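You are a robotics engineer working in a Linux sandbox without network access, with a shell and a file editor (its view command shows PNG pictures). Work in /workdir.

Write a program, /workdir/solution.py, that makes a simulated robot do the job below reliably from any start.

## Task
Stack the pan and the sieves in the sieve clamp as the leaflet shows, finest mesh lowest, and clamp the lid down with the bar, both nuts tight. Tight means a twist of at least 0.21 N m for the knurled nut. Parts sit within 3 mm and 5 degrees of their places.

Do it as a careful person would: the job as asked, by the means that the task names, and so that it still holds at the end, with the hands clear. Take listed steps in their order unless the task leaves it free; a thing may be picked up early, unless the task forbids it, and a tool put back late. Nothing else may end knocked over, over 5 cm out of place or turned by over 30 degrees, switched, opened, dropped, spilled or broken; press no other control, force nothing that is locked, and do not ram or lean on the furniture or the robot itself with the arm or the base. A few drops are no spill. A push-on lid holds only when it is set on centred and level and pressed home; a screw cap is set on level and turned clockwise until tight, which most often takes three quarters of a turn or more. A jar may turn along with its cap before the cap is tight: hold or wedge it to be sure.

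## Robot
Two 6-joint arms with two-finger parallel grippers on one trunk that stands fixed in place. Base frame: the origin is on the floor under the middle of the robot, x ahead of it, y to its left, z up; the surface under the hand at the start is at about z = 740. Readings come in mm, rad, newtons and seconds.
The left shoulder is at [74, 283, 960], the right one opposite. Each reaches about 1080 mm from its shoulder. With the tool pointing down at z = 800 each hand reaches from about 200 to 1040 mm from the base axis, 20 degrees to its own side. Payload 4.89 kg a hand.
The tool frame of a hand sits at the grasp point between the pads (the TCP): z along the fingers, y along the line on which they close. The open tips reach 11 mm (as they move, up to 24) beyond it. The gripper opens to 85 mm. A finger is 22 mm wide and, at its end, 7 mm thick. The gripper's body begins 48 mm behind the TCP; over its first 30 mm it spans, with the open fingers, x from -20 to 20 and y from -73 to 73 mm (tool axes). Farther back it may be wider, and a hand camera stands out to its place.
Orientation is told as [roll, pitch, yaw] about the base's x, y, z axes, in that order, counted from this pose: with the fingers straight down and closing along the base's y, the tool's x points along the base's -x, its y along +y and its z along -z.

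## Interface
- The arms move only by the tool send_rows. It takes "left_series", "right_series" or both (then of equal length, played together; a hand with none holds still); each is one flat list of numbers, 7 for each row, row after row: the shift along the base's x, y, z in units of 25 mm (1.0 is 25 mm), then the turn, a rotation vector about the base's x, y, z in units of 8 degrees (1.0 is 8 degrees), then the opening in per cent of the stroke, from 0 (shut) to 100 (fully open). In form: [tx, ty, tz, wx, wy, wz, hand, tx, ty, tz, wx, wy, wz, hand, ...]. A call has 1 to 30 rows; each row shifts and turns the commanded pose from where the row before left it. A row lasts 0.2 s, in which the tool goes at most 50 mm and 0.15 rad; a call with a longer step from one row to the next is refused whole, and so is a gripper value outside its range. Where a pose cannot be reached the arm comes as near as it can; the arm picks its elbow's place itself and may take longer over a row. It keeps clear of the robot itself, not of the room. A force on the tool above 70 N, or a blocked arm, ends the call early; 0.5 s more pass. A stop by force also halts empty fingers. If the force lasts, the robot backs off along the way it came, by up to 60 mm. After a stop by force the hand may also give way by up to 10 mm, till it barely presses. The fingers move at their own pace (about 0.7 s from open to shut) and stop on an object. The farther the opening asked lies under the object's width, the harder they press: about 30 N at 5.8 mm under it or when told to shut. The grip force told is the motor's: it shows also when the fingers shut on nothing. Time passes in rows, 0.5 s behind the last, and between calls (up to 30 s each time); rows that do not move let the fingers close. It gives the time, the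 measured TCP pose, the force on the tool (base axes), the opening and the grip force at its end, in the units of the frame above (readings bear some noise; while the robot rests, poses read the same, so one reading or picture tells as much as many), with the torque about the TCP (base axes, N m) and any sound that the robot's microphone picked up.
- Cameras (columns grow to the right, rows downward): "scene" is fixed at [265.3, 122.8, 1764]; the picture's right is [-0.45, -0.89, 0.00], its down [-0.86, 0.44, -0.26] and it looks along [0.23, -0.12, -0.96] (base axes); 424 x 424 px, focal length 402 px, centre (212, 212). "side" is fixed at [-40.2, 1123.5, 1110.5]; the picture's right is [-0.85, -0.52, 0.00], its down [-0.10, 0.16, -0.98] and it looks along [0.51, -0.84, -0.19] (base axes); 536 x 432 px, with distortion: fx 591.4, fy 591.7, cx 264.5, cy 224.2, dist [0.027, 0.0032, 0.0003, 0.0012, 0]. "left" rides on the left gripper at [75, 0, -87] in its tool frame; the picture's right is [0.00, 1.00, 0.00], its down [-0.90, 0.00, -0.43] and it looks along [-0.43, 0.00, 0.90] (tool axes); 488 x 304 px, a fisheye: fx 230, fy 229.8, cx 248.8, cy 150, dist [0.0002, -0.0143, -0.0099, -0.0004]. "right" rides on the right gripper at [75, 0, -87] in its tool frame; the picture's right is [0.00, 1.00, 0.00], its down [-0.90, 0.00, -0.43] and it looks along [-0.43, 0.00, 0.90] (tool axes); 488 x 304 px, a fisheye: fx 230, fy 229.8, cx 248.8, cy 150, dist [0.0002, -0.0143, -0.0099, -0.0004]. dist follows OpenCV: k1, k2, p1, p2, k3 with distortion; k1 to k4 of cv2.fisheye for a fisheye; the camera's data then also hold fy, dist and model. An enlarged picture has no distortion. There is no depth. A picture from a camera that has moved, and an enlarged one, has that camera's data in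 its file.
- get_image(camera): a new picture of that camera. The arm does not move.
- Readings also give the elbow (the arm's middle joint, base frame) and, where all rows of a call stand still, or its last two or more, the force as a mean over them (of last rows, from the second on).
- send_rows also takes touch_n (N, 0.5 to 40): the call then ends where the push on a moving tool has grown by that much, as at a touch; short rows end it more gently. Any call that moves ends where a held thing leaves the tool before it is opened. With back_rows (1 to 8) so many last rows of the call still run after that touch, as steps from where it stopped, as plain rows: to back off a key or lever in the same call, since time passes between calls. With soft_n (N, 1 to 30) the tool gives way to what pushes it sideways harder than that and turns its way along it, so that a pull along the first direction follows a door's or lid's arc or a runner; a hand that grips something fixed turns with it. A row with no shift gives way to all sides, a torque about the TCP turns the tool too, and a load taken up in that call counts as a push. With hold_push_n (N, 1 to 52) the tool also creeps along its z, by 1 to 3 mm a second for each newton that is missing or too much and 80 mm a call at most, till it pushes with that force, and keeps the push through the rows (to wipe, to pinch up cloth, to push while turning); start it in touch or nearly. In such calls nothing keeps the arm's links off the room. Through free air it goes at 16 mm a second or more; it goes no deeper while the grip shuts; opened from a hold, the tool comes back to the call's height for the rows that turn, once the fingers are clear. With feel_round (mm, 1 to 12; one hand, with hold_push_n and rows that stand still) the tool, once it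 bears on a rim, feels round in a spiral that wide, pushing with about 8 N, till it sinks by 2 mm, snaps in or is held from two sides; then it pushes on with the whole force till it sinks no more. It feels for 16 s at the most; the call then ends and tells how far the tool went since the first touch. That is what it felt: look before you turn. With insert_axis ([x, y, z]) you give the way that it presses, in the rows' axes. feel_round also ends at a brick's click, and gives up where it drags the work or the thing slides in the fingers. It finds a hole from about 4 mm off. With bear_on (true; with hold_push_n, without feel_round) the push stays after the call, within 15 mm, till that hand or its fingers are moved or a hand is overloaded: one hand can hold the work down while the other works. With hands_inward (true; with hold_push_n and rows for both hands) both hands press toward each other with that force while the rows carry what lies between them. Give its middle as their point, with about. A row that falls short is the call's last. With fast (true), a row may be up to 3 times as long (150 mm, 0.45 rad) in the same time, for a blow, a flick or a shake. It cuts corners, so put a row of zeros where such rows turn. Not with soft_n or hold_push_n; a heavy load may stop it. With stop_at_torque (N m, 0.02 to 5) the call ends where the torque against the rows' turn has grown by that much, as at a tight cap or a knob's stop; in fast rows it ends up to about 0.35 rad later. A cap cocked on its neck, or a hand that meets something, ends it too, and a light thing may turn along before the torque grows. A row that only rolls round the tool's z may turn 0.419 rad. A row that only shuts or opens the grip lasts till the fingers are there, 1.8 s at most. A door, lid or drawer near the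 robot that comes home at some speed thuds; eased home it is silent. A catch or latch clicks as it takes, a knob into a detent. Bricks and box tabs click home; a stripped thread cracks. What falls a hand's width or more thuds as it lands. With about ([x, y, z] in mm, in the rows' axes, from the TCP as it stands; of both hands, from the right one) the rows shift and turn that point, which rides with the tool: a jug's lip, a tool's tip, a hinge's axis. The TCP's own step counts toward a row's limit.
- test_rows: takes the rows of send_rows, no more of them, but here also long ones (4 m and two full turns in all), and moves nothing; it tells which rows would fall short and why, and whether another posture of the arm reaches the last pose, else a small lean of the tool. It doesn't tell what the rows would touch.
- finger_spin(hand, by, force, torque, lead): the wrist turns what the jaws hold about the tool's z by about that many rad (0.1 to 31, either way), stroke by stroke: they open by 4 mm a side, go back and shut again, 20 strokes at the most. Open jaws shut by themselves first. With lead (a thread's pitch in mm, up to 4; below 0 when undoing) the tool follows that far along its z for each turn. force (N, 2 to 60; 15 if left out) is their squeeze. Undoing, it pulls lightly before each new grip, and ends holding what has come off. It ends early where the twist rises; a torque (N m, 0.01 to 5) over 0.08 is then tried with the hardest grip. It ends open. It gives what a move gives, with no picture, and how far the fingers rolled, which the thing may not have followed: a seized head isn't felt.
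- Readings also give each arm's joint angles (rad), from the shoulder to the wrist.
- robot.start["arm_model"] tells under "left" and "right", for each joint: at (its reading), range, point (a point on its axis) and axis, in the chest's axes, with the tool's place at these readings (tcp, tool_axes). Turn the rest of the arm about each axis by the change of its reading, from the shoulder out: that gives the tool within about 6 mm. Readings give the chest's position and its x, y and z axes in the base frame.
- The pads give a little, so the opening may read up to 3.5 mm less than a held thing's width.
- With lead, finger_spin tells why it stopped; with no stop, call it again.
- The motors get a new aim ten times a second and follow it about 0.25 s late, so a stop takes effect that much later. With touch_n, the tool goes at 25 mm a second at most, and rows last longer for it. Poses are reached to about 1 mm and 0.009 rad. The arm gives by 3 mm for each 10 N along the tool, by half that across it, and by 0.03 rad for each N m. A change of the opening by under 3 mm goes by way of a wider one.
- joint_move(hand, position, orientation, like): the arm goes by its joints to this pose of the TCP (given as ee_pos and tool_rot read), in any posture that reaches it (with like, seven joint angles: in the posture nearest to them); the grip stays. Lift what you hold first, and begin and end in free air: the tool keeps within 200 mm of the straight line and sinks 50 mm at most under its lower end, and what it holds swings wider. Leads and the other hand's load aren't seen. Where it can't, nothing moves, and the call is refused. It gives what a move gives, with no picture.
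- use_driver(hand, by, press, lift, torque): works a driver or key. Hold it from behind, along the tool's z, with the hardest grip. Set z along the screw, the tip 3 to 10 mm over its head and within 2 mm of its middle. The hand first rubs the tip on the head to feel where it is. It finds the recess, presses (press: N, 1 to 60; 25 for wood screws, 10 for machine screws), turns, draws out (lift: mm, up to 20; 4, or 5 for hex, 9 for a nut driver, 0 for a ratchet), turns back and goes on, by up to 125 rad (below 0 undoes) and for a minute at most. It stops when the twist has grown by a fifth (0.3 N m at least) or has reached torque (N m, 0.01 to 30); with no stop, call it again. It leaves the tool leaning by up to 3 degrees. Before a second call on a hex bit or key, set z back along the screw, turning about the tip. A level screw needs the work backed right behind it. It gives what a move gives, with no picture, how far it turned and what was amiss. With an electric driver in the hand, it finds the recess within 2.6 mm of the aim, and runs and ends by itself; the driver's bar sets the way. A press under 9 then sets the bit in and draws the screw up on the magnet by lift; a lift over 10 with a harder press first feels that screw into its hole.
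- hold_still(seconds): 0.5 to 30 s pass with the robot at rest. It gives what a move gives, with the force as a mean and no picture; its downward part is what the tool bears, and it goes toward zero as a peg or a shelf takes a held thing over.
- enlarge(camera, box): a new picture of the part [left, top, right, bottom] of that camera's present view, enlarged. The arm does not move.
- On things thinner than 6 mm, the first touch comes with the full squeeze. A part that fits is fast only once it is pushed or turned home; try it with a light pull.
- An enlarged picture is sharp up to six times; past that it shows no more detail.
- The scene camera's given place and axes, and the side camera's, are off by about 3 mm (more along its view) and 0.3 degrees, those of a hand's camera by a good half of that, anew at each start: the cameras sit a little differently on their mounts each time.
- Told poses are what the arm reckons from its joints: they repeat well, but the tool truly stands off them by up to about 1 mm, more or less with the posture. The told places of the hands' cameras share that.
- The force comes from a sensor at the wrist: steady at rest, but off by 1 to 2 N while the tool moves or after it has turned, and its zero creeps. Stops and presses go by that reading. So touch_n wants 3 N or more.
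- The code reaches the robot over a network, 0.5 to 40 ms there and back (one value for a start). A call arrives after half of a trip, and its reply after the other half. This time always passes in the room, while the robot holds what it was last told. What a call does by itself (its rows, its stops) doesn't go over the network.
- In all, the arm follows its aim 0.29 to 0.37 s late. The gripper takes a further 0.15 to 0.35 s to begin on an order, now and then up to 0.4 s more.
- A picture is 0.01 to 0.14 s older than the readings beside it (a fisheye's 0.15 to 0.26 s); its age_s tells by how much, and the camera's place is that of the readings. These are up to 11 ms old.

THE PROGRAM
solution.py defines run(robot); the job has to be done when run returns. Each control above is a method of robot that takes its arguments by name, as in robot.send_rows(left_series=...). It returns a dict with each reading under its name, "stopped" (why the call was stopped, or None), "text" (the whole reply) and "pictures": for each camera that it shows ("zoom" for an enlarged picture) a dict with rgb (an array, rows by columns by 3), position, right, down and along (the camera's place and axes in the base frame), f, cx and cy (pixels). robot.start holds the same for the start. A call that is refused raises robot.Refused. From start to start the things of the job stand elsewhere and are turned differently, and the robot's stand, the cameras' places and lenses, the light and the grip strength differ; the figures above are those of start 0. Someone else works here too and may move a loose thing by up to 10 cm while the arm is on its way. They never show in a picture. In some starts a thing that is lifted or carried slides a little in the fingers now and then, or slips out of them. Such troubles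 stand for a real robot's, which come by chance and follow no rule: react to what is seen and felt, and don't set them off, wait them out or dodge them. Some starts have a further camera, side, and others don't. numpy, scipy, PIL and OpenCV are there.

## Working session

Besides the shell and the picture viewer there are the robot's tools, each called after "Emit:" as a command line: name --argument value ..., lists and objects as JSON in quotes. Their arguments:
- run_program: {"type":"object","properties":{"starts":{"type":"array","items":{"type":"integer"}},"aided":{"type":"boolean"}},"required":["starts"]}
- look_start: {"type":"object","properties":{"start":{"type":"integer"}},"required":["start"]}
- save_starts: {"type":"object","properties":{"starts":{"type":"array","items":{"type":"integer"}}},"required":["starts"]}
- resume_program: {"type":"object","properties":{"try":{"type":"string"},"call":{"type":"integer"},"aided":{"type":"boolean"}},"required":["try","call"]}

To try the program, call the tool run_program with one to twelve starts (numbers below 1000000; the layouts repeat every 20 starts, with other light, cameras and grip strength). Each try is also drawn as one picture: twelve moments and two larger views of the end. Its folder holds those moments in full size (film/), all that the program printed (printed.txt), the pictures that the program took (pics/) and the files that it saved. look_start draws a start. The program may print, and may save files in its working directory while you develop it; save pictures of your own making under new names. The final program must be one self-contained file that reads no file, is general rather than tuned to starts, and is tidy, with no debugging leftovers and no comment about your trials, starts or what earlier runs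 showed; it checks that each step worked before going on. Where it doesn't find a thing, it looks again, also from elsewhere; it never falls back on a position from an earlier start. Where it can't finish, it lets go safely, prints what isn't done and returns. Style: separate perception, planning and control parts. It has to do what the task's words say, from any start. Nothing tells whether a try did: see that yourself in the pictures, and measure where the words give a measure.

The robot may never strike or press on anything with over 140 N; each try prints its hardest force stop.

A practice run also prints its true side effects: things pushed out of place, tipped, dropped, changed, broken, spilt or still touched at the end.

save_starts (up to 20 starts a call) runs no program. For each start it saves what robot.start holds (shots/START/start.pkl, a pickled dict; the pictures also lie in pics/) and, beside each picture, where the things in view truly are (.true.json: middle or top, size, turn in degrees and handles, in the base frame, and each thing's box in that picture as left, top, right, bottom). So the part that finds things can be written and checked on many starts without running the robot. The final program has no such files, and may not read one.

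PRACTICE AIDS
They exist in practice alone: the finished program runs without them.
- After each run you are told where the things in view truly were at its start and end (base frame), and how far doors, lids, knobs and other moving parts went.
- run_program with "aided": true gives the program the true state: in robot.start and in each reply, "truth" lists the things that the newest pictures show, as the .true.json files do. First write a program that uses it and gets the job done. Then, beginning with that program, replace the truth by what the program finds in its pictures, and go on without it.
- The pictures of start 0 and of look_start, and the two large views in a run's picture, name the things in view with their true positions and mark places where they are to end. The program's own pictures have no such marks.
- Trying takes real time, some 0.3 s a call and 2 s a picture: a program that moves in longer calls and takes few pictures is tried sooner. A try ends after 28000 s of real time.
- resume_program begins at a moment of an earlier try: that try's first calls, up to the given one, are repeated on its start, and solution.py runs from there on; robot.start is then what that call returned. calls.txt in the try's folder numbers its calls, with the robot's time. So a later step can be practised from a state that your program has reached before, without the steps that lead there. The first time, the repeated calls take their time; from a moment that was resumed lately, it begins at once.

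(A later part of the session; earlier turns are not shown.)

```bash
cd /workdir && ls -la && wc -l src/* ex/* && cat src/10_geometry.py src/20_shapes.py src/30_fit.py
```

```text
total 60
drwxr-xr-x  9 agent agent 4096 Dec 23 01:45 .
drwxr-xr-x 22 root  root  4096 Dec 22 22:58 ..
-rw-r--r--  1 agent agent  817 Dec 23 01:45 dev.py
drwxr-xr-x  2 agent agent 4096 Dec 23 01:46 ex
drwxr-xr-x  2 agent agent 4096 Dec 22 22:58 pics
drwxr-xr-x 17 agent agent 4096 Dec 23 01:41 runs
-rw-r--r--  1 agent agent  897 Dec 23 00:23 sheet.py
drwxr-xr-x 22 agent agent 4096 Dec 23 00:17 shots
-rw-r--r--  1 agent agent 5112 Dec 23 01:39 solution.py
drwxr-xr-x  2 agent agent 4096 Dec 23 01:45 src
drwxr-xr-x  3 agent agent 4096 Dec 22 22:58 start0
-rw-r--r--  1 agent agent  910 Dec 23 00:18 truth.py
drwxr-xr-x  2 agent agent 4096 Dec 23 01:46 v
  181 src/10_geometry.py
    8 src/20_shapes.py
  179 src/30_fit.py
   38 ex/base.py
   27 ex/base2.py
   16 ex/bundle.py
   23 ex/m1.py
    9 ex/t1.py
   30 ex/t2.py
   18 ex/top.py
  529 total
import heapq
import itertools
from dataclasses import dataclass, field

import cv2
import numpy as np
from scipy.optimize import linear_sum_assignment
from scipy.spatial.transform import Rotation

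# ======================================================================================
# Geometry (mm and rad throughout)
# ======================================================================================

UP = np.array([0.0, 0.0, 1.0])
TOOL_DOWN = np.diag([-1.0, 1.0, -1.0])
DEG = np.pi / 180


def turn(vector):
    """Rotation matrix (or matrices) of a rotation vector."""
    return Rotation.from_rotvec(vector).as_matrix()


def unit(vector):
    return vector / np.maximum(np.linalg.norm(vector, axis=-1, keepdims=True), 1e-9)


def wrap(angle, period=2 * np.pi):
    return (angle + period / 2) % period - period / 2


def heading(angle):
    return np.array([np.cos(angle), np.sin(angle), 0.0])


def lean_to(axis):
    """The level rotation vector that takes the vertical to this axis."""
    pivot = np.cross(UP, axis)
    if np.linalg.norm(pivot) < 1e-9:
        return np.array([0.0 if axis[2] > 0 else np.pi, 0.0, 0.0])
    return unit(pivot) * np.arccos(np.clip(axis[2], -1, 1))


@dataclass
class Frame:
    """A rigid pose: the origin p and the axes, which are the columns of R."""
    p: np.ndarray
    R: np.ndarray = field(default_factory=lambda: np.eye(3))

    @staticmethod
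    def upright(x, y, z, yaw=0.0):
        return Frame(np.array([x, y, z], float), turn(UP * yaw))

    def __matmul__(self, other):
        return Frame(self.p + self.R @ other.p, self.R @ other.R)

    def inverse(self):
        return Frame(-self.R.T @ self.p, self.R.T)

    def to_world(self, points):
        return self.p + np.asarray(points, float) @ self.R.T

    def to_local(self, points):
        return (np.asarray(points, float) - self.p) @ self.R

    def shifted(self, offset):
        return Frame(self.p + offset, self.R)

    def nudged(self, step):
        """Shifted by step[:3] and turned about its origin by step[3:], in world axes."""
        return Frame(self.p + step[:3], turn(step[3:]) @ self.R)

    @property
    def axis(self):
        return self.R[:, 2]

    @property
    def tilt(self):
        return np.arccos(np.clip(self.R[2, 2], -1, 1))

    @property
    def yaw(self):
        level = turn(-lean_to(self.axis)) @ self.R
        return np.arctan2(level[1, 0], level[0, 0])


@dataclass
class Solid:
    """An upright cylinder (size: radius) or box (size: half lengths), with bores (x, y, radius)."""
    size: object
    z0: float
    z1: float
    x: float = 0.0
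    y: float = 0.0
    bores: tuple = ()

    def distance(self, points):
        """Signed distance from the solid, its bores filled."""
        d = points - [self.x, self.y, (self.z0 + self.z1) / 2]
        along = np.abs(d[..., 2]) - (self.z1 - self.z0) / 2
        if np.isscalar(self.size):
            q = np.stack([np.hypot(d[..., 0], d[..., 1]) - self.size, along], -1)
        else:
            q = np.concatenate([np.abs(d[..., :2]) - self.size, along[..., None]], -1)
        return np.linalg.norm(np.maximum(q, 0), axis=-1) + np.minimum(q.max(-1), 0)

    def hides(self, points, eye, grow):
        """Which points are hidden from the eye by this solid, grown by that much all round."""
        start = points - [self.x, self.y, 0]
        length = np.linalg.norm(eye - points, axis=1)
        way = (eye - points) / length[:, None]

        def slab(i, low, high):
            rate = np.where(np.abs(way[:, i]) < 1e-9, 1e-9, way[:, i])
            a, b = (low - start[:, i]) / rate, (high - start[:, i]) / rate
            return np.minimum(a, b), np.maximum(a, b)

        def tube(x, y, radius):
            s = start[:, :2] - [x, y]
            a = np.maximum((way[:, :2] ** 2).sum(1), 1e-9)
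            b = (s * way[:, :2]).sum(1)
            root = np.sqrt(np.maximum(b * b - a * ((s * s).sum(1) - radius ** 2), 0))
            return (-b - root) / a, (-b + root) / a

        spans = [(0 * length, length), slab(2, self.z0 - grow, self.z1 + grow)]
        if np.isscalar(self.size):
            spans.append(tube(0, 0, self.size + grow))
        else:
            spans += [slab(i, -half - grow, half + grow) for i, half in enumerate(self.size)]
        low, high = np.max([s[0] for s in spans], 0), np.min([s[1] for s in spans], 0)
        inside = np.maximum(high - low, 0)
        for x, y, radius in self.bores:
            a, b = tube(x, y, radius - grow)
            inside -= np.maximum(np.minimum(high, b) - np.maximum(low, a), 0)
        return inside > 0.05


@dataclass
class Shape:
    """A thing's solids, and the edges by which it is recognised."""
    solids: list
    circles: list = ()     # (x, y, z, radius), level
    lines: list = ()       # (from, to)
    walls: list = ()       # (x, y, z0, z1, radius): upright cylinders, seen by their outlines
    spacing: float = 3.0

    def edges(self, eye):
        """Points on the edges that can be seen from the eye, and the edges' directions there."""
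        lines = [np.array(line, float) for line in self.lines]
        for x, y, z0, z1, radius in self.walls:
            reach = np.hypot(eye[0] - x, eye[1] - y)
            if reach > radius + 1:
                for side in (-1, 1):
                    angle = np.arctan2(eye[1] - y, eye[0] - x) + side * np.arccos(radius / reach)
                    foot = [x, y, 0] + radius * heading(angle)
                    lines.append(np.array([foot + UP * z0, foot + UP * z1]))
        points, ways = [], []
        for a, b in lines:
            n = max(1, int(np.linalg.norm(b - a) / self.spacing))
            points.append(a + np.outer((np.arange(n) + 0.5) / n, b - a))
            ways.append(np.tile(unit(b - a), (n, 1)))
        for x, y, z, radius in self.circles:
            t = np.linspace(0, 2 * np.pi, max(16, int(2 * np.pi * radius / self.spacing)), endpoint=False)
            points.append([x, y, z] + radius * np.stack([np.cos(t), np.sin(t), 0 * t], 1))
            ways.append(np.stack([-np.sin(t), np.cos(t), 0 * t], 1))
        points, ways = np.vstack(points), np.vstack(ways)
        seen = ~self.hides(points, eye, -0.3)
        return points[seen], ways[seen]

    def hides(self, points, eye, grow):
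        hidden = np.zeros(len(points), bool)
        for solid in self.solids:
            hidden |= solid.hides(points, eye, grow)
        return hidden


def outline(half_x, half_y, z):
    """The four sides of a level rectangle."""
    corners = [(half_x, half_y, z), (-half_x, half_y, z), (-half_x, -half_y, z), (half_x, -half_y, z)]
    return list(zip(corners, corners[1:] + corners[:1]))


ROD_X = 62.0
CLAMP = Shape(
    [Solid((85, 58), -15, 0), Solid(39, 0, 6, bores=((0, 0, 35),))]
    + [Solid(r, 0, z, x=s * ROD_X) for s in (-1, 1) for r, z in ((4, 188), (7.5, 6))],
    circles=[(0, 0, 6, 39), (0, 0, 6, 35)],
    lines=outline(85, 58, 0) + outline(85, 58, -15),
    walls=[(s * ROD_X, 0, 10, 168, 4) for s in (-1, 1)], spacing=4)

# ======================================================================================
# Perception: fitting shapes to pictures
# ======================================================================================

def sample(image, uv):
    """Image values at sub-pixel places uv (..., 2)."""
    flat = uv.reshape(-1, 2).astype(np.float32)
    grid = np.zeros((-(-len(flat) // 512) * 512, 2), np.float32)
    grid[:len(flat)] = flat
    values = cv2.remap(image, grid.reshape(-1, 512, 2), None, cv2.INTER_LINEAR)
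    return values.reshape(len(grid), -1)[:len(flat)].reshape(uv.shape[:-1] + image.shape[2:])


def blur(image, sigma):
    return cv2.GaussianBlur(image, (0, 0), sigma)


def edge_field(tone):
    """The edge direction at each pixel, as a vector at twice its angle whose length tends to one."""
    gx, gy = (cv2.Sobel(tone, cv2.CV_32F, dx, dy) / 8 for dx, dy in ((1, 0), (0, 1)))
    xx, yy, xy = (gx * gx).sum(2), (gy * gy).sum(2), (gx * gy).sum(2)
    energy = xx + yy
    floor = max(8 * np.median(energy[energy > 0]), 0.02 ** 2)
    return np.dstack([xx - yy, 2 * xy]) / (energy + floor)[..., None]


def tone_of(rgb):
    return blur(np.log(rgb.astype(np.float32) + 25), 0.8)


class View:
    """A picture with its camera. `blockers` are the (shape, frame) pairs that may hide things in it."""

    def __init__(self, picture, correction=None, blockers=()):
        self.rgb = picture["rgb"]
        axes = np.column_stack([picture[name] for name in ("right", "down", "along")])
        self.camera = Frame(np.array(picture["position"], float), Rotation.from_matrix(axes).as_matrix())
        if correction is not None:
            self.camera = self.camera @ correction
        self.focal = np.array([picture["f"], picture.get("fy", picture["f"])])
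        self.centre = np.array([picture["cx"], picture["cy"]]) - 0.5
        self.fisheye = picture["dist"] if picture.get("model") == "fisheye" else None
        self.size = np.array(self.rgb.shape[1::-1])
        self.blockers = list(blockers)
        self.tone = tone_of(self.rgb)
        self.field = edge_field(self.tone)

    def project(self, points):
        local = self.camera.to_local(points)
        flat = local[..., :2] / np.maximum(local[..., 2:], 1e-3)
        if self.fisheye is not None:
            radius = np.maximum(np.linalg.norm(flat, axis=-1, keepdims=True), 1e-9)
            angle = np.minimum(np.arctan(radius), 1.3)
            flat = flat / radius * angle * np.polyval([*self.fisheye[::-1], 1], angle ** 2)
        return self.centre + self.focal * flat

    def scale(self, point):
        """Pixels to the millimetre at this point."""
        return self.focal[0] / max(self.camera.to_local(point)[2], 1.0)

    def shows(self, points, border=3):
        uv = self.project(points)
        seen = ((uv > border) & (uv < self.size - 1 - border)).all(1)
        for shape, frame in self.blockers:
            seen &= ~shape.hides(frame.to_local(points), frame.to_local(self.camera.p), 1.0)
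        return seen

    def edges(self, shape, frame):
        """The shape's visible edge points in world axes, and the edges' normals in the picture."""
        points, ways = shape.edges(frame.to_local(self.camera.p))
        points, ways = frame.to_world(points), ways @ frame.R.T
        seen = self.shows(points)
        points, ways = points[seen], ways[seen]
        along = unit(self.project(points + 0.1 * ways) - self.project(points))
        return points, along[:, ::-1] * [1, -1]


@dataclass
class Fit:
    frame: Frame
    support: float   # the share of the visible edge points at which the pictures have an edge
    count: int       # how many edge points were visible

    def good(self, support=0.5, count=30):
        return self.support >= support and self.count >= count


def leeway(xy=0.0, z=0.0, tilt=0.0, yaw=0.0):
    """How far a pose may be off: shifts along x, y, z and turns about them."""
    return np.array([xy, xy, z, tilt, tilt, yaw], float)


def edge_scores(shape, frame, views, steps, softness):
    """How well the edges match the pictures for each of many small steps from this frame."""
    total, count = np.zeros(len(steps)), 0
    turns = turn(steps[:, 3:])
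    for view in views:
        points, normals = view.edges(shape, frame)
        stride = max(1, len(points) // 160)
        points, normals = points[::stride], normals[::stride]
        if len(points):
            moved = frame.p + steps[:, None, :3] + (points - frame.p) @ turns.transpose(0, 2, 1)
            soft = blur(view.field, max(0.7, softness * view.scale(frame.p)))
            doubled = np.stack([normals[:, 0] ** 2 - normals[:, 1] ** 2, 2 * normals.prod(1)], 1)
            total += (sample(soft, view.project(moved)) * doubled).sum((1, 2))
            count += len(points)
    return total / max(count, 1)


def search(shape, frame, views, spread, rng):
    """The best match within the spread about a frame, by random steps that narrow down."""
    lever = np.array([1, 1, 1, *[np.linalg.norm(shape.edges(UP * 500)[0], axis=1).mean()] * 3])
    steps = rng.uniform(-1, 1, (1500, 6)) * spread
    for softness in (1.6, 1.2, 0.9, 0.6, 0.45, 0.3):
        steps[0] = 0
        best = steps[np.argsort(-edge_scores(shape, frame, views, steps, softness))[:20]]
        frame = frame.nudged(best[0])
        jitter = np.minimum(spread / 2, 1.3 * softness / lever)
        steps = (best - best[0])[rng.integers(len(best), size=400)] + rng.normal(size=(400, 6)) * jitter
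    return frame


def edge_offsets(view, uv, normals, reach):
    """For each point, how far along its normal the likeliest edge lies (pixels), and how clear it is."""
    offsets = np.arange(-np.ceil(reach) - 2, np.ceil(reach) + 2.1, 0.5)
    line = uv[:, None] + offsets[:, None] * normals[:, None]
    along = (normals[:, ::-1] * [1, -1])[:, None]
    profile = np.mean([sample(view.tone, line + k * along) for k in (-2, -1, 0, 1, 2)], 0)
    slope = np.linalg.norm(profile[:, 2:] - profile[:, :-2], axis=2)
    before, middle, after = slope[:, :-2], slope[:, 1:-1], slope[:, 2:]
    offsets = offsets[2:-2]
    clear = np.where((middle >= before) & (middle > after), middle / (middle + 0.03), 0)
    rows, best = np.arange(len(uv)), (clear * np.exp(-2 * (offsets / reach) ** 2)).argmax(1)
    a, b, c = before[rows, best], middle[rows, best], after[rows, best]
    fine = np.clip(0.25 * (a - c) / np.minimum(a - 2 * b + c, -1e-9), -0.25, 0.25)
    return offsets[best] + fine, clear[rows, best]


def refine(shape, frame, views, spread):
    """Robust least squares on the distances to the nearest edges; the spread acts as a weak prior."""
    free = spread > 0
    probes = np.diag([0.1] * 3 + [0.001] * 3)[free]
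    total = np.zeros(free.sum())
    support = np.zeros(0)
    for reach in (2.0, 1.5, 1.2, 0.9, 0.7, 0.7, 0.7):
        rates, errors, weights, matches = [], [], [], []
        for view in views:
            points, normals = view.edges(shape, frame)
            if not len(points):
                continue
            uv, scale = view.project(points), view.scale(frame.p)
            pixels = max(reach * scale, 2.5 * reach)
            offset, clear = edge_offsets(view, uv, normals, pixels)
            local = frame.to_local(points)
            rates.append(np.stack([((view.project(frame.nudged(probe).to_world(local)) - uv) * normals).sum(1)
                                   / probe.sum() for probe in probes], 1))
            errors.append(offset)
            weights.append(clear ** 2 * np.maximum(1 - (offset / pixels) ** 2, 0) ** 2)
            matches.append((np.abs(offset) < max(0.5 * scale, 1.2)) & (clear > 0.3))
        if not rates:
            break
        rates, errors, weights, support = map(np.concatenate, (rates, errors, weights, matches))
        prior = 4 / spread[free] ** 2
        change = np.linalg.solve(rates.T @ (rates * weights[:, None]) + np.diag(prior),
                                 rates.T @ (weights * errors) - prior * total)
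        total += change
        step = np.zeros(6)
        step[free] = change
        frame = frame.nudged(step)
    return Fit(frame, support.mean() if len(support) else 0.0, len(support))


def fit_shape(shape, frame, views, spread, tries=2):
    """Where the shape stands, within about the spread of this frame."""
    rng = np.random.default_rng(0)
    starts = [frame] + [search(shape, frame, views, spread, rng) for _ in range(tries)]
    return max((refine(shape, start, views, spread) for start in starts), key=lambda fit: fit.support)
```

```bash
cd /workdir && cat dev.py truth.py sheet.py ex/base.py ex/base2.py; nproc; free -g; python3 -c "import numpy, scipy, cv2; print(numpy.__version__, scipy.__version__, cv2.__version__)"; python3 --version
```

```text
import glob,pickle,sys,time
src=''.join(open(f).read() for f in sorted(glob.glob('/workdir/src/*.py')))
open('/workdir/v/_all.py','w').write(src)
exec(compile(src,'/workdir/v/_all.py','exec'))
sys.path.insert(0,'/workdir')
from sheet import sheet
from truth import truth
np.set_printoptions(precision=2,suppress=True,linewidth=200)
def overlay(view,items,k=2,gamma=0.8):
    im=cv2.resize((255*(view.rgb/255.)**gamma).astype('u1'),None,fx=k,fy=k,interpolation=cv2.INTER_CUBIC)
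    for shape,frame in items:
        P,n=view.edges(shape,frame)
        for u in view.project(P): cv2.circle(im,tuple(int(round(((c+.5)*k-.5)*4)) for c in u),5,(255,0,255),-1,cv2.LINE_AA,2)
    return im
def toolframe(read,h): return Frame(np.array(read[h+'_ee_pos']),Rotation.from_euler('xyz',read[h+'_tool_rot']).as_matrix()@TOOL_DOWN)
import json,glob,pickle
def truth(s):
    out={}
    for f in sorted(glob.glob(f'shots/{s}/pics/*.true.json')):
        for t in json.load(open(f))['things']:
            n=t['name']
            if n=='knurled nut':
                n='nut1' if ('nut1' not in out or out['nut1']['centre']==t['centre']) else 'nut2'
            out.setdefault(n,t)
    return out
if __name__=='__main__':
  for s in range(20):
    T=truth(s); d=pickle.load(open(f'shots/{s}/start.pkl','rb'))
    print(s,' | '.join(f"{n.replace('sieve','').replace('clamp','c').strip()[:6]} {int(t['centre'][0])},{int(t['centre'][1])},{int(t['centre'][2])}"+(f" y{t['yaw']:.0f}" if 'clamp' in n or 'tray' in n else '')+(f" T{t['tilt']}" if t['tilt'] else '') for n,t in T.items()))
    print('    L',d['left_ee_pos'],d['left_tool_rot'],'R',d['right_ee_pos'],d['right_tool_rot'],'chest',d['chest position'],d['chest axes'][0],list(d['pictures']))
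import sys,pickle,cv2,numpy as np
def sheet(ims,out,cols=3,size=520,labels=None):
    t=[]
    for i,im in enumerate(ims):
        h,w=im.shape[:2]; k=size/max(h,w); im=cv2.resize(im,(int(w*k),int(h*k)),interpolation=cv2.INTER_CUBIC if k>1 else cv2.INTER_AREA)
        c=np.zeros((size,size,3),np.uint8); c[:im.shape[0],:im.shape[1]]=im
        if labels: cv2.putText(c,str(labels[i]),(4,16),0,0.55,(255,0,255),2)
        t.append(c)
    while len(t)%cols: t.append(np.zeros_like(t[0]))
    cv2.imwrite(out,np.vstack([np.hstack(t[i:i+cols]) for i in range(0,len(t),cols)])[:,:,::-1])
if __name__=='__main__':
    S=pickle.load(open(sys.argv[1]+'/shots.pkl','rb')); idx=eval(sys.argv[2]) if len(sys.argv)>2 else range(len(S))
    sheet([S[i]['rgb'] for i in idx],'v/a.png',int(sys.argv[3]) if len(sys.argv)>3 else 3,int(sys.argv[4]) if len(sys.argv)>4 else 520,[f"{i} {S[i]['tag']}" for i in idx])
import numpy as np, cv2, time, pickle, os
from scipy.spatial.transform import Rotation as Rot
R0=np.diag([-1.,1,-1])
def Rt(rpy): return Rot.from_euler('xyz',rpy).as_matrix()@R0
def Ryaw(d): return Rt([0,0,np.radians(d)])
class B:
    def __init__(s,robot):
        s.r=robot; s.last=robot.start; s.g={'left':100,'right':100}; s.shots=[]
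    def pose(s,h): return np.array(s.last[h+'_ee_pos']),Rt(s.last[h+'_tool_rot'])
    def move(s,h,p,R=None,g=None,v=45,**kw):
        p0,R_=s.pose(h)
        if R is None: R=R_
        if g is not None: s.g[h]=g
        d=np.array(p,float)-p0; w=Rot.from_matrix(R@R_.T).as_rotvec()
        n=int(max(1,np.ceil(np.linalg.norm(d)/v),np.ceil(np.linalg.norm(w)/0.14)))
        row=list(d/n/25)+list(np.degrees(w)/n/8)+[s.g[h]]
        while n>0:
            t=time.time()
            s.last=s.r.send_rows(**{h+'_series':[float(x) for x in row*min(n,30)]},**kw); n-=30
        q,Q=s.pose(h)
        print('move',h,np.round(p,1),'err',np.round(q-p,2),np.round(Rot.from_matrix(Q@R.T).as_rotvec(),4),'F',s.last[h+'_wrist_force'],'T',s.last[h+'_torque'],'w',s.last[h+'_width'],s.last[h+'_grasp_force'],s.last['stopped'],'t',s.last['time_s'],'real %.1f'%(time.time()-t),list(s.last.get('pictures',{})))
    def zoom(s,c,box,tag=''):
        r=s.r.enlarge(camera=c,box=box); p=dict(r['pictures']['zoom']); p['tag']=tag; p['cam']=c;p['box']=box
        p['read']={k:v for k,v in s.last.items() if k not in('pictures','text','arm_model')}
        s.shots.append(p); return p
    def img(s,c,tag=''):
        r=s.r.get_image(camera=c); p=dict(r['pictures'][c]); p['tag']=tag; p['cam']=c
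        p['read']={k:v for k,v in s.last.items() if k not in('pictures','text','arm_model')}
        s.shots.append(p); return p
    def save(s): pickle.dump(s.shots,open('shots.pkl','wb'))
def proj(p,X):
    d=np.array(X,float)-p['position']; c=np.array([d@p['right'],d@p['down'],d@p['along']])
    if p.get('model')=='fisheye':
        r=np.hypot(c[0],c[1]); th=np.arctan2(r,c[2]); k=p['dist']
        t=th*(1+k[0]*th**2+k[1]*th**4+k[2]*th**6+k[3]*th**8); return np.array([p['cx']+p['f']*t*c[0]/r,p['cy']+p['fy']*t*c[1]/r])
    return np.array([p['cx']+p['f']*c[0]/c[2],p['cy']+p['f']*c[1]/c[2]])
def boxat(p,X,half):
    u=proj(p,X); return [int(u[0]-half),int(u[1]-half),int(u[0]+half),int(u[1]+half)]
class C(B):
    def __init__(s,robot):
        super().__init__(robot); s.cmd={h:s.pose(h) for h in ('left','right')}
    def rep(s,h,tag):
        L=s.last; print(tag,h[0],L[h+'_ee_pos'],L[h+'_tool_rot'],'F',L[h+'_wrist_force'],'T',L[h+'_torque'],'w',L[h+'_width'],L[h+'_grasp_force'],'t',L['time_s'],(L['stopped'] or '')[:45],[ (k,v) for k,v in L.items() if not k.startswith(('left_','right_','chest','left j','right j','stopped')) and k not in('text','stopped','time_s','pictures','truth')])
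    def go(s,h,p=None,R=None,g=None,v=45,tag=None,**kw):
        p0,R_=s.cmd[h]
        if R is None: R=R_
        p=p0 if p is None else np.array(p,float)
        if g is not None: s.g[h]=g
        d=p-p0; w=Rot.from_matrix(R@R_.T).as_rotvec()
        n=int(max(1,np.ceil(np.linalg.norm(d)/v),np.ceil(np.linalg.norm(w)/0.14)))
        row=list(d/n/25)+list(np.degrees(w)/n/8)+[s.g[h]]
        while n>0:
            s.last=s.r.send_rows(**{h+'_series':[float(x) for x in row*min(n,30)]},**kw); n-=30
            if s.last['stopped']: break
        if s.last['stopped']:
            u=d/max(np.linalg.norm(d),1e-9); p=p0+u*((s.pose(h)[0]-p0)@u)
        s.cmd[h]=(p,R)
        if tag or s.last['stopped']: s.rep(h,tag)
    def up(s,h,dz,**kw): s.go(h,s.cmd[h][0]+[0,0,dz],**kw)
    def push(s,h,f,n=5,tag='push',**kw):
        s.last=s.r.send_rows(**{h+'_series':[0,0,0,0,0,0,s.g[h]]*n},hold_push_n=f,**kw); s.rep(h,tag)
    def sync(s,h): s.go(h); s.cmd[h]=s.pose(h)
    def pick(s,h,X,yaw,zg,g=100):
        s.go(h,[X[0],X[1],1000],Ryaw(yaw),g=g); s.go(h,[X[0],X[1],zg+30]); s.go(h,[X[0],X[1],zg],v=5,touch_n=8)
        s.go(h,g=0,tag='grip'); s.go(h,[X[0],X[1],1000],tag='lifted')
2
               total        used        free      shared  buff/cache   available
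Mem:               3           0           3           0           0           3
Swap:              0           0           0
2.3.5 1.16.1 4.12.0
Python 3.13.15
```

```bash
cd /workdir && ls runs runs/011_start0 && python3 truth.py | cut -c1-420 | head -40 && python3 sheet.py runs/011_start0 "range(13)" 4 400
```

```text
runs:
002_start15
003_start15
004_start15
005_start0
006_start6
007_start6
008_start6
009_start6
010_start6
011_start0
011_start13
011_start17
011_start3
011_start4
011_start9

runs/011_start0:
calls.txt
film
film.png
pics
printed.txt
shots.pkl
solution.py
truth.pkl
0 c 544,64,843 y77 | pan 646,-146,758 | purple 763,249,758 | blue 530,230,758 T1 | green 769,-183,758 | yellow 655,253,758 | orange 535,387,758 T1 | red 703,80,754 | lid 660,381,761 | c bar 455,-200,753 y-171 T5 | nut1 622,-241,752 | nut2 624,-302,752 | tray 657,309,745 y-92 | c tray 663,-210,746 y-84
    L [509.0, 330.8, 1036.0] [0.0, 0.0, 0.0] R [550.0, -107.6, 1092.3] [0.002, -0.002, 0.0] chest [0.1, 0.1, 959.9] [1.0, 0.0004, 0.0] ['scene', 'right', 'left', 'side']
1 c 536,-152,843 y-30 | pan 741,-110,754 | purple 862,-60,754 | blue 545,264,756 T4 | green 749,-328,758 | yellow 669,135,758 | orange 819,147,758 | red 517,104,754 | lid 624,-4,757 | c bar 838,-521,753 y10 T14 | nut1 841,-365,752 | nut2 921,-453,751 T17 | c tray 745,-380,746 y-90 | tray 745,170,745 y-90
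    L [551.8, 97.5, 1082.4] [0.0, 0.0, 0.0] R [663.2, -454.3, 1000.6] [0.0, -0.002, 0.002] chest [0.0, -0.0, 960.0] [1.0, 0.0004, 0.0] ['scene', 'right', 'left', 'side']
2 c 775,-101,843 y109 | pan 518,-319,754 | purple 760,229,758 | blue 637,226,758 | green 853,-324,758 | yellow 555,-70,754 | orange 1030,231,754 | red 741,124,758 | lid 447,65,757 | c bar 732,-237,746 y2 | nut1 679,-336,752 | nut2 870,-407,752 | c tray 745,-380,746 y-90 | tray 745,170,745 y-90
    L [510.3, 231.7, 1057.2] [0.0, 0.002, 0.0] R [675.7, -367.3, 1002.3] [-0.003, 0.0, 0.002] chest [-0.1, -0.0, 960.0] [1.0, 0.0004, 0.0] ['scene', 'right', 'left', 'side']
3 c 704,49,843 y-164 | pan 697,-255,758 | purple 438,180,754 | blue 587,326,758 | green 448,-217,754 | yellow 655,217,758 | orange 803,326,758 | red 514,24,754 | lid 695,326,761 | c bar 561,-380,755 y-1 T4 | nut1 544,-146,750 T16 | nut2 653,-120,748 | tray 695,270,745 y-90 | c tray 695,-280,746 y-90
    L [595.5, 413.0, 1024.7] [0.0, 0.0, 0.002] R [548.0, -118.2, 1096.4] [0.002, -0.002, 0.0] chest [0.0, 0.0, 960.1] [1.0, 0.0004, 0.0] ['scene', 'right', 'left', 'side']
4 c 598,104,843 y170 | pan 604,-198,758 | purple 760,86,754 | blue 530,300,758 | green 738,-149,758 | yellow 645,264,758 | orange 753,376,758 | red 408,66,754 | lid 645,376,761 | c bar 817,-275,755 y-42 T9 | nut1 561,-286,752 | nut2 635,-30,748 | c tray 635,-214,746 y-85 | tray 645,320,745 y-90
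    L [507.5, 407.6, 1028.9] [0.0, 0.0, 0.0] R [538.8, -154.2, 1051.5] [0.0, 0.0, 0.0] chest [-0.0, -0.0, 960.0] [1.0, 0.0, 0.0] ['scene', 'right', 'left', 'side']
5 c 781,-70,843 y-9 | pan 614,-67,754 | purple 816,97,754 | blue 686,356,758 | green 841,-295,758 | yellow 656,222,758 T1 | orange 873,375,758 T1 | red 529,63,754 | lid 492,194,757 | c bar 912,-404,756 y-160 T8 | nut1 678,-352,752 | nut2 683,-408,752 | tray 746,306,745 y-90 | c tray 731,-324,746 y-83
    L [638.7, 335.3, 1004.3] [0.0, 0.0, 0.0] R [531.2, -179.7, 1096.2] [0.0, 0.0, 0.0] chest [0.1, -0.1, 960.2] [1.0, 0.0, 0.0] ['scene', 'right', 'left', 'side']
6 c 690,62,843 y-90 | pan 695,-174,758 | purple 823,65,754 | blue 587,376,758 | green 696,-274,758 | yellow 696,265,758 | orange 803,378,758 | red 378,194,754 | lid 695,377,761 | c bar 540,39,746 y-134 | nut1 811,-363,750 T17 | nut2 871,-284,751 T16 | c tray 695,-230,746 y-90 | tray 696,321,745 y-90 | stack  975,45,873
    L [496.0, 441.9, 1054.1] [0.0, 0.0, 0.002] R [559.9, -23.3, 996.0] [0.0, 0.0, 0.0] chest [0.2, 0.0, 960.1] [1.0, 0.0, 0.0] ['scene', 'right', 'left', 'side']
7 c 662,-91,843 y-171 | pan 665,-269,758 | purple 806,149,758 | blue 645,275,758 | green 440,-111,754 | yellow 695,164,758 | orange 775,303,758 T1 | red 587,164,758 | lid 394,239,757 | c bar 867,-482,746 y173 | nut1 571,-411,752 | nut2 908,-342,748 | c tray 695,-330,746 y-90 | tray 695,220,745 y-90
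    L [596.5, 284.5, 1018.0] [0.0, 0.0, 0.002] R [581.1, -315.2, 991.3] [-0.002, -0.002, 0.002] chest [0.0, 0.0, 959.8] [1.0, 0.0004, 0.0] ['scene', 'right', 'left', 'side']
8 c 599,-47,843 y-141 | pan 721,-326,758 | purple 782,69,756 T4 | blue 561,276,758 | green 771,-138,754 | yellow 793,187,758 | orange 777,283,758 | red 546,164,758 T1 | lid 664,223,761 | c bar 587,-354,757 y-74 T11 | nut1 679,-187,748 | nut2 817,-418,752 | tray 671,224,745 y-88 | c tray 675,-335,746 y-91
    L [543.7, 277.7, 1001.8] [0.0, -0.002, 0.0] R [610.2, -237.7, 1075.6] [0.0, 0.0, 0.0] chest [-0.1, -0.0, 959.8] [1.0, 0.0, 0.0] ['scene', 'right', 'left', 'side']
9 c 532,52,843 y56 | pan 765,-180,758 | purple 813,242,758 | blue 630,391,758 | green 762,-300,758 | yellow 695,264,758 | orange 809,393,758 | red 587,264,758 | lid 452,347,757 | c bar 533,-292,757 y-24 T5 | nut1 734,-396,748 | nut2 816,-44,748 | tray 695,320,745 y-90 | c tray 695,-230,746 y-90
    L [603.7, 396.6, 1075.9] [0.0, 0.0, 0.0] R [557.7, -59.4, 1041.5] [0.0, 0.0, 0.0] chest [0.0, 0.2, 959.9] [1.0, 0.0, 0.0] ['scene', 'right', 'left', 'side']
10 c 775,-6,843 y72 | pan 544,-36,754 | purple 725,205,758 T1 | blue 554,356,758 | green 717,-218,758 | yellow 522,67,754 | orange 787,339,758 T1 | red 547,244,758 | lid 662,349,761 | c bar 615,-332,750 y26 | nut1 417,-304,748 | nut2 828,-202,752 | tray 658,293,745 y-94 | c tray 695,-280,746 y-90
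    L [634.2, 339.9, 1042.5] [0.0, -0.002, 0.0] R [533.3, -173.3, 1033.4] [0.0, -0.002, 0.0] chest [0.2, -0.0, 959.8] [1.0, 0.0, 0.0] ['scene', 'right', 'left', 'side']
11 c 703,-17,843 y-22 | pan 344,-153,754 | purple 754,186,758 T1 | blue 537,326,758 | green 662,-295,758 | yellow 645,214,758 | orange 498,11,754 | red 537,214,758 | lid 645,326,761 | c bar 566,-336,757 y-79 T13 | nut1 526,-147,750 T17 | nut2 754,-358,752 | tray 645,270,745 y-90 | c tray 645,-280,746 y-90 | stack  925,40,873
    L [695.0, 267.6, 1011.9] [0.0, 0.0, 0.0] R [580.3, -274.5, 1050.5] [0.0, 0.0, 0.0] chest [-0.0, -0.1, 960.0] [1.0, 0.0, 0.0] ['scene', 'right', 'left', 'side']
12 c 692,-166,843 y-177 | pan 423,-268,754 | purple 751,109,758 | blue 331,37,754 | green 642,-335,758 | yellow 657,82,758 T1 | orange 754,221,758 | red 540,230,758 | lid 646,224,761 | c bar 506,-80,746 y94 | nut1 536,-303,752 | nut2 561,-436,752 | c tray 645,-380,746 y-90 | tray 645,168,745 y-92 | stack  925,-105,873
    L [512.1, 227.6, 1078.4] [0.0, 0.0, 0.0] R [580.3, -241.0, 1063.4] [0.0, 0.0, 0.0] chest [-0.1, -0.1, 960.0] [1.0, 0.0, 0.0] ['scene', 'right', 'left', 'side']
13 c 558,-55,843 y121 | pan 760,-254,758 | purple 767,35,754 | blue 585,320,758 | green 779,-415,758 T1 | yellow 613,422,756 T4 | orange 458,146,754 | red 776,-92,754 | lid 693,315,761 | c bar 684,-335,750 y178 | nut1 671,-437,752 | nut2 626,-388,752 | c tray 697,-333,746 y-90 | tray 690,259,745 y-93 | stack  978,-10,873
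    L [554.6, 218.5, 1062.9] [0.0, 0.0, 0.0] R [615.4, -209.8, 996.7] [-0.002, 0.002, 0.002] chest [-0.2, -0.1, 960.0] [1.0, 0.0, 0.0] ['scene', 'right', 'left', 'side']
14 c 580,-98,843 y-143 | pan 772,-134,754 | purple 586,55,754 | blue 573,304,758 | green 742,4,754 | yellow 680,162,758 T1 | orange 788,297,758 | red 569,192,758 | lid 681,300,761 | c bar 531,-289,757 y-94 | nut1 638,-384,752 | nut2 645,-440,753 T3 | tray 679,244,745 y-92 | c tray 695,-330,746 y-90 | stack  976,36,873
    L [706.5, 278.8, 1004.6] [0.0, 0.0, 0.0] R [597.8, -244.2, 999.3] [0.0, 0.0, 0.0] chest [-0.0, -0.0, 960.1] [1.0, 0.0, 0.0] ['scene', 'right', 'left', 'side']
15 c 775,-137,843 y73 | pan 667,-347,758 | purple 803,64,758 | blue 538,-134,754 | green 799,-419,758 | yellow 581,201,758 | orange 803,176,758 | red 661,47,758 | lid 695,176,761 | c bar 412,-167,746 y125 | nut1 512,-475,750 T14 | nut2 625,-528,752 | tray 695,120,745 y-90 | c tray 689,-426,746 y-90
    L [582.4, 204.7, 1039.8] [0.0, 0.002, 0.002] R [652.5, -446.8, 1080.6] [0.0, -0.002, 0.0] chest [-0.1, -0.0, 960.0] [1.0, 0.0004, 0.0] ['scene', 'right', 'left', 'side']
16 c 684,-178,843 y-95 | pan 785,-408,758 T1 | purple 772,48,758 | blue 781,273,754 | green 623,-474,758 | yellow 562,76,758 | orange 891,166,756 T4 | red 546,-146,754 | lid 690,173,761 | c bar 454,-386,753 y-38 T6 | nut1 794,-241,748 | nut2 695,-510,752 | tray 686,117,745 y-94 | c tray 658,-435,746 y-92 | stack  975,-142,873
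    L [686.2, 177.0, 995.3] [0.0, 0.0, 0.001] R [594.2, -300.1, 1010.2] [0.0, 0.0, -0.002] chest [0.1, 0.1, 960.1] [1.0, 0.0004, 0.0] ['scene', 'right', 'left', 'side']
17 c 665,-80,843 y13 | pan 471,-122,754 | purple 735,199,758 | blue 479,21,754 | green 759,-411,758 | yellow 727,71,756 T4 | orange 740,308,758 | red 520,174,758 | lid 527,279,761 | c bar 505,-357,759 y28 T3 | nut1 792,-245,752 | nut2 367,-259,748 | tray 628,230,745 y-90 | c tray 642,-327,746 y-93
    L [531.3, 179.5, 1030.4] [0.0, 0.0, 0.0] R [497.4, -259.7, 1041.6] [-0.002, -0.002, 0.0] chest [-0.1, -0.1, 960.0] [1.0, 0.0, 0.0] ['scene', 'right', 'left', 'side']
18 c 721,-39,843 y45 | pan 748,-379,758 | purple 785,181,758 | blue 603,171,758 | green 782,-251,758 T1 | yellow 532,-17,754 | orange 803,276,758 | red 408,107,754 | lid 695,276,761 | c bar 551,-234,758 y91 T1 | nut1 653,-350,752 | nut2 956,-331,748 | tray 695,220,745 y-90 | c tray 673,-333,746 y-91
    L [527.1, 190.6, 1045.1] [0.0, 0.0, 0.0] R [534.9, -165.8, 1048.9] [-0.002, 0.002, 0.002] chest [-0.1, 0.1, 959.9] [1.0, 0.0, 0.0] ['scene', 'right', 'left', 'side']
19 c 669,-33,843 y-127 | pan 695,-274,758 | purple 818,28,754 | blue 567,284,758 | green 803,-274,758 | yellow 649,154,758 | orange 775,154,758 | red 498,19,754 | lid 681,287,761 | c bar 566,-296,759 y12 T2 | nut1 458,-223,748 | nut2 625,-172,748 | tray 673,232,745 y-98 | c tray 695,-330,746 y-90
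    L [580.6, 218.8, 1071.1] [-0.004, -0.003, 0.0] R [515.6, -220.8, 1015.9] [0.0, -0.002, -0.002] chest [-0.0, 0.0, 960.1] [1.0, 0.0, 0.0] ['scene', 'right', 'left', 'side']
```

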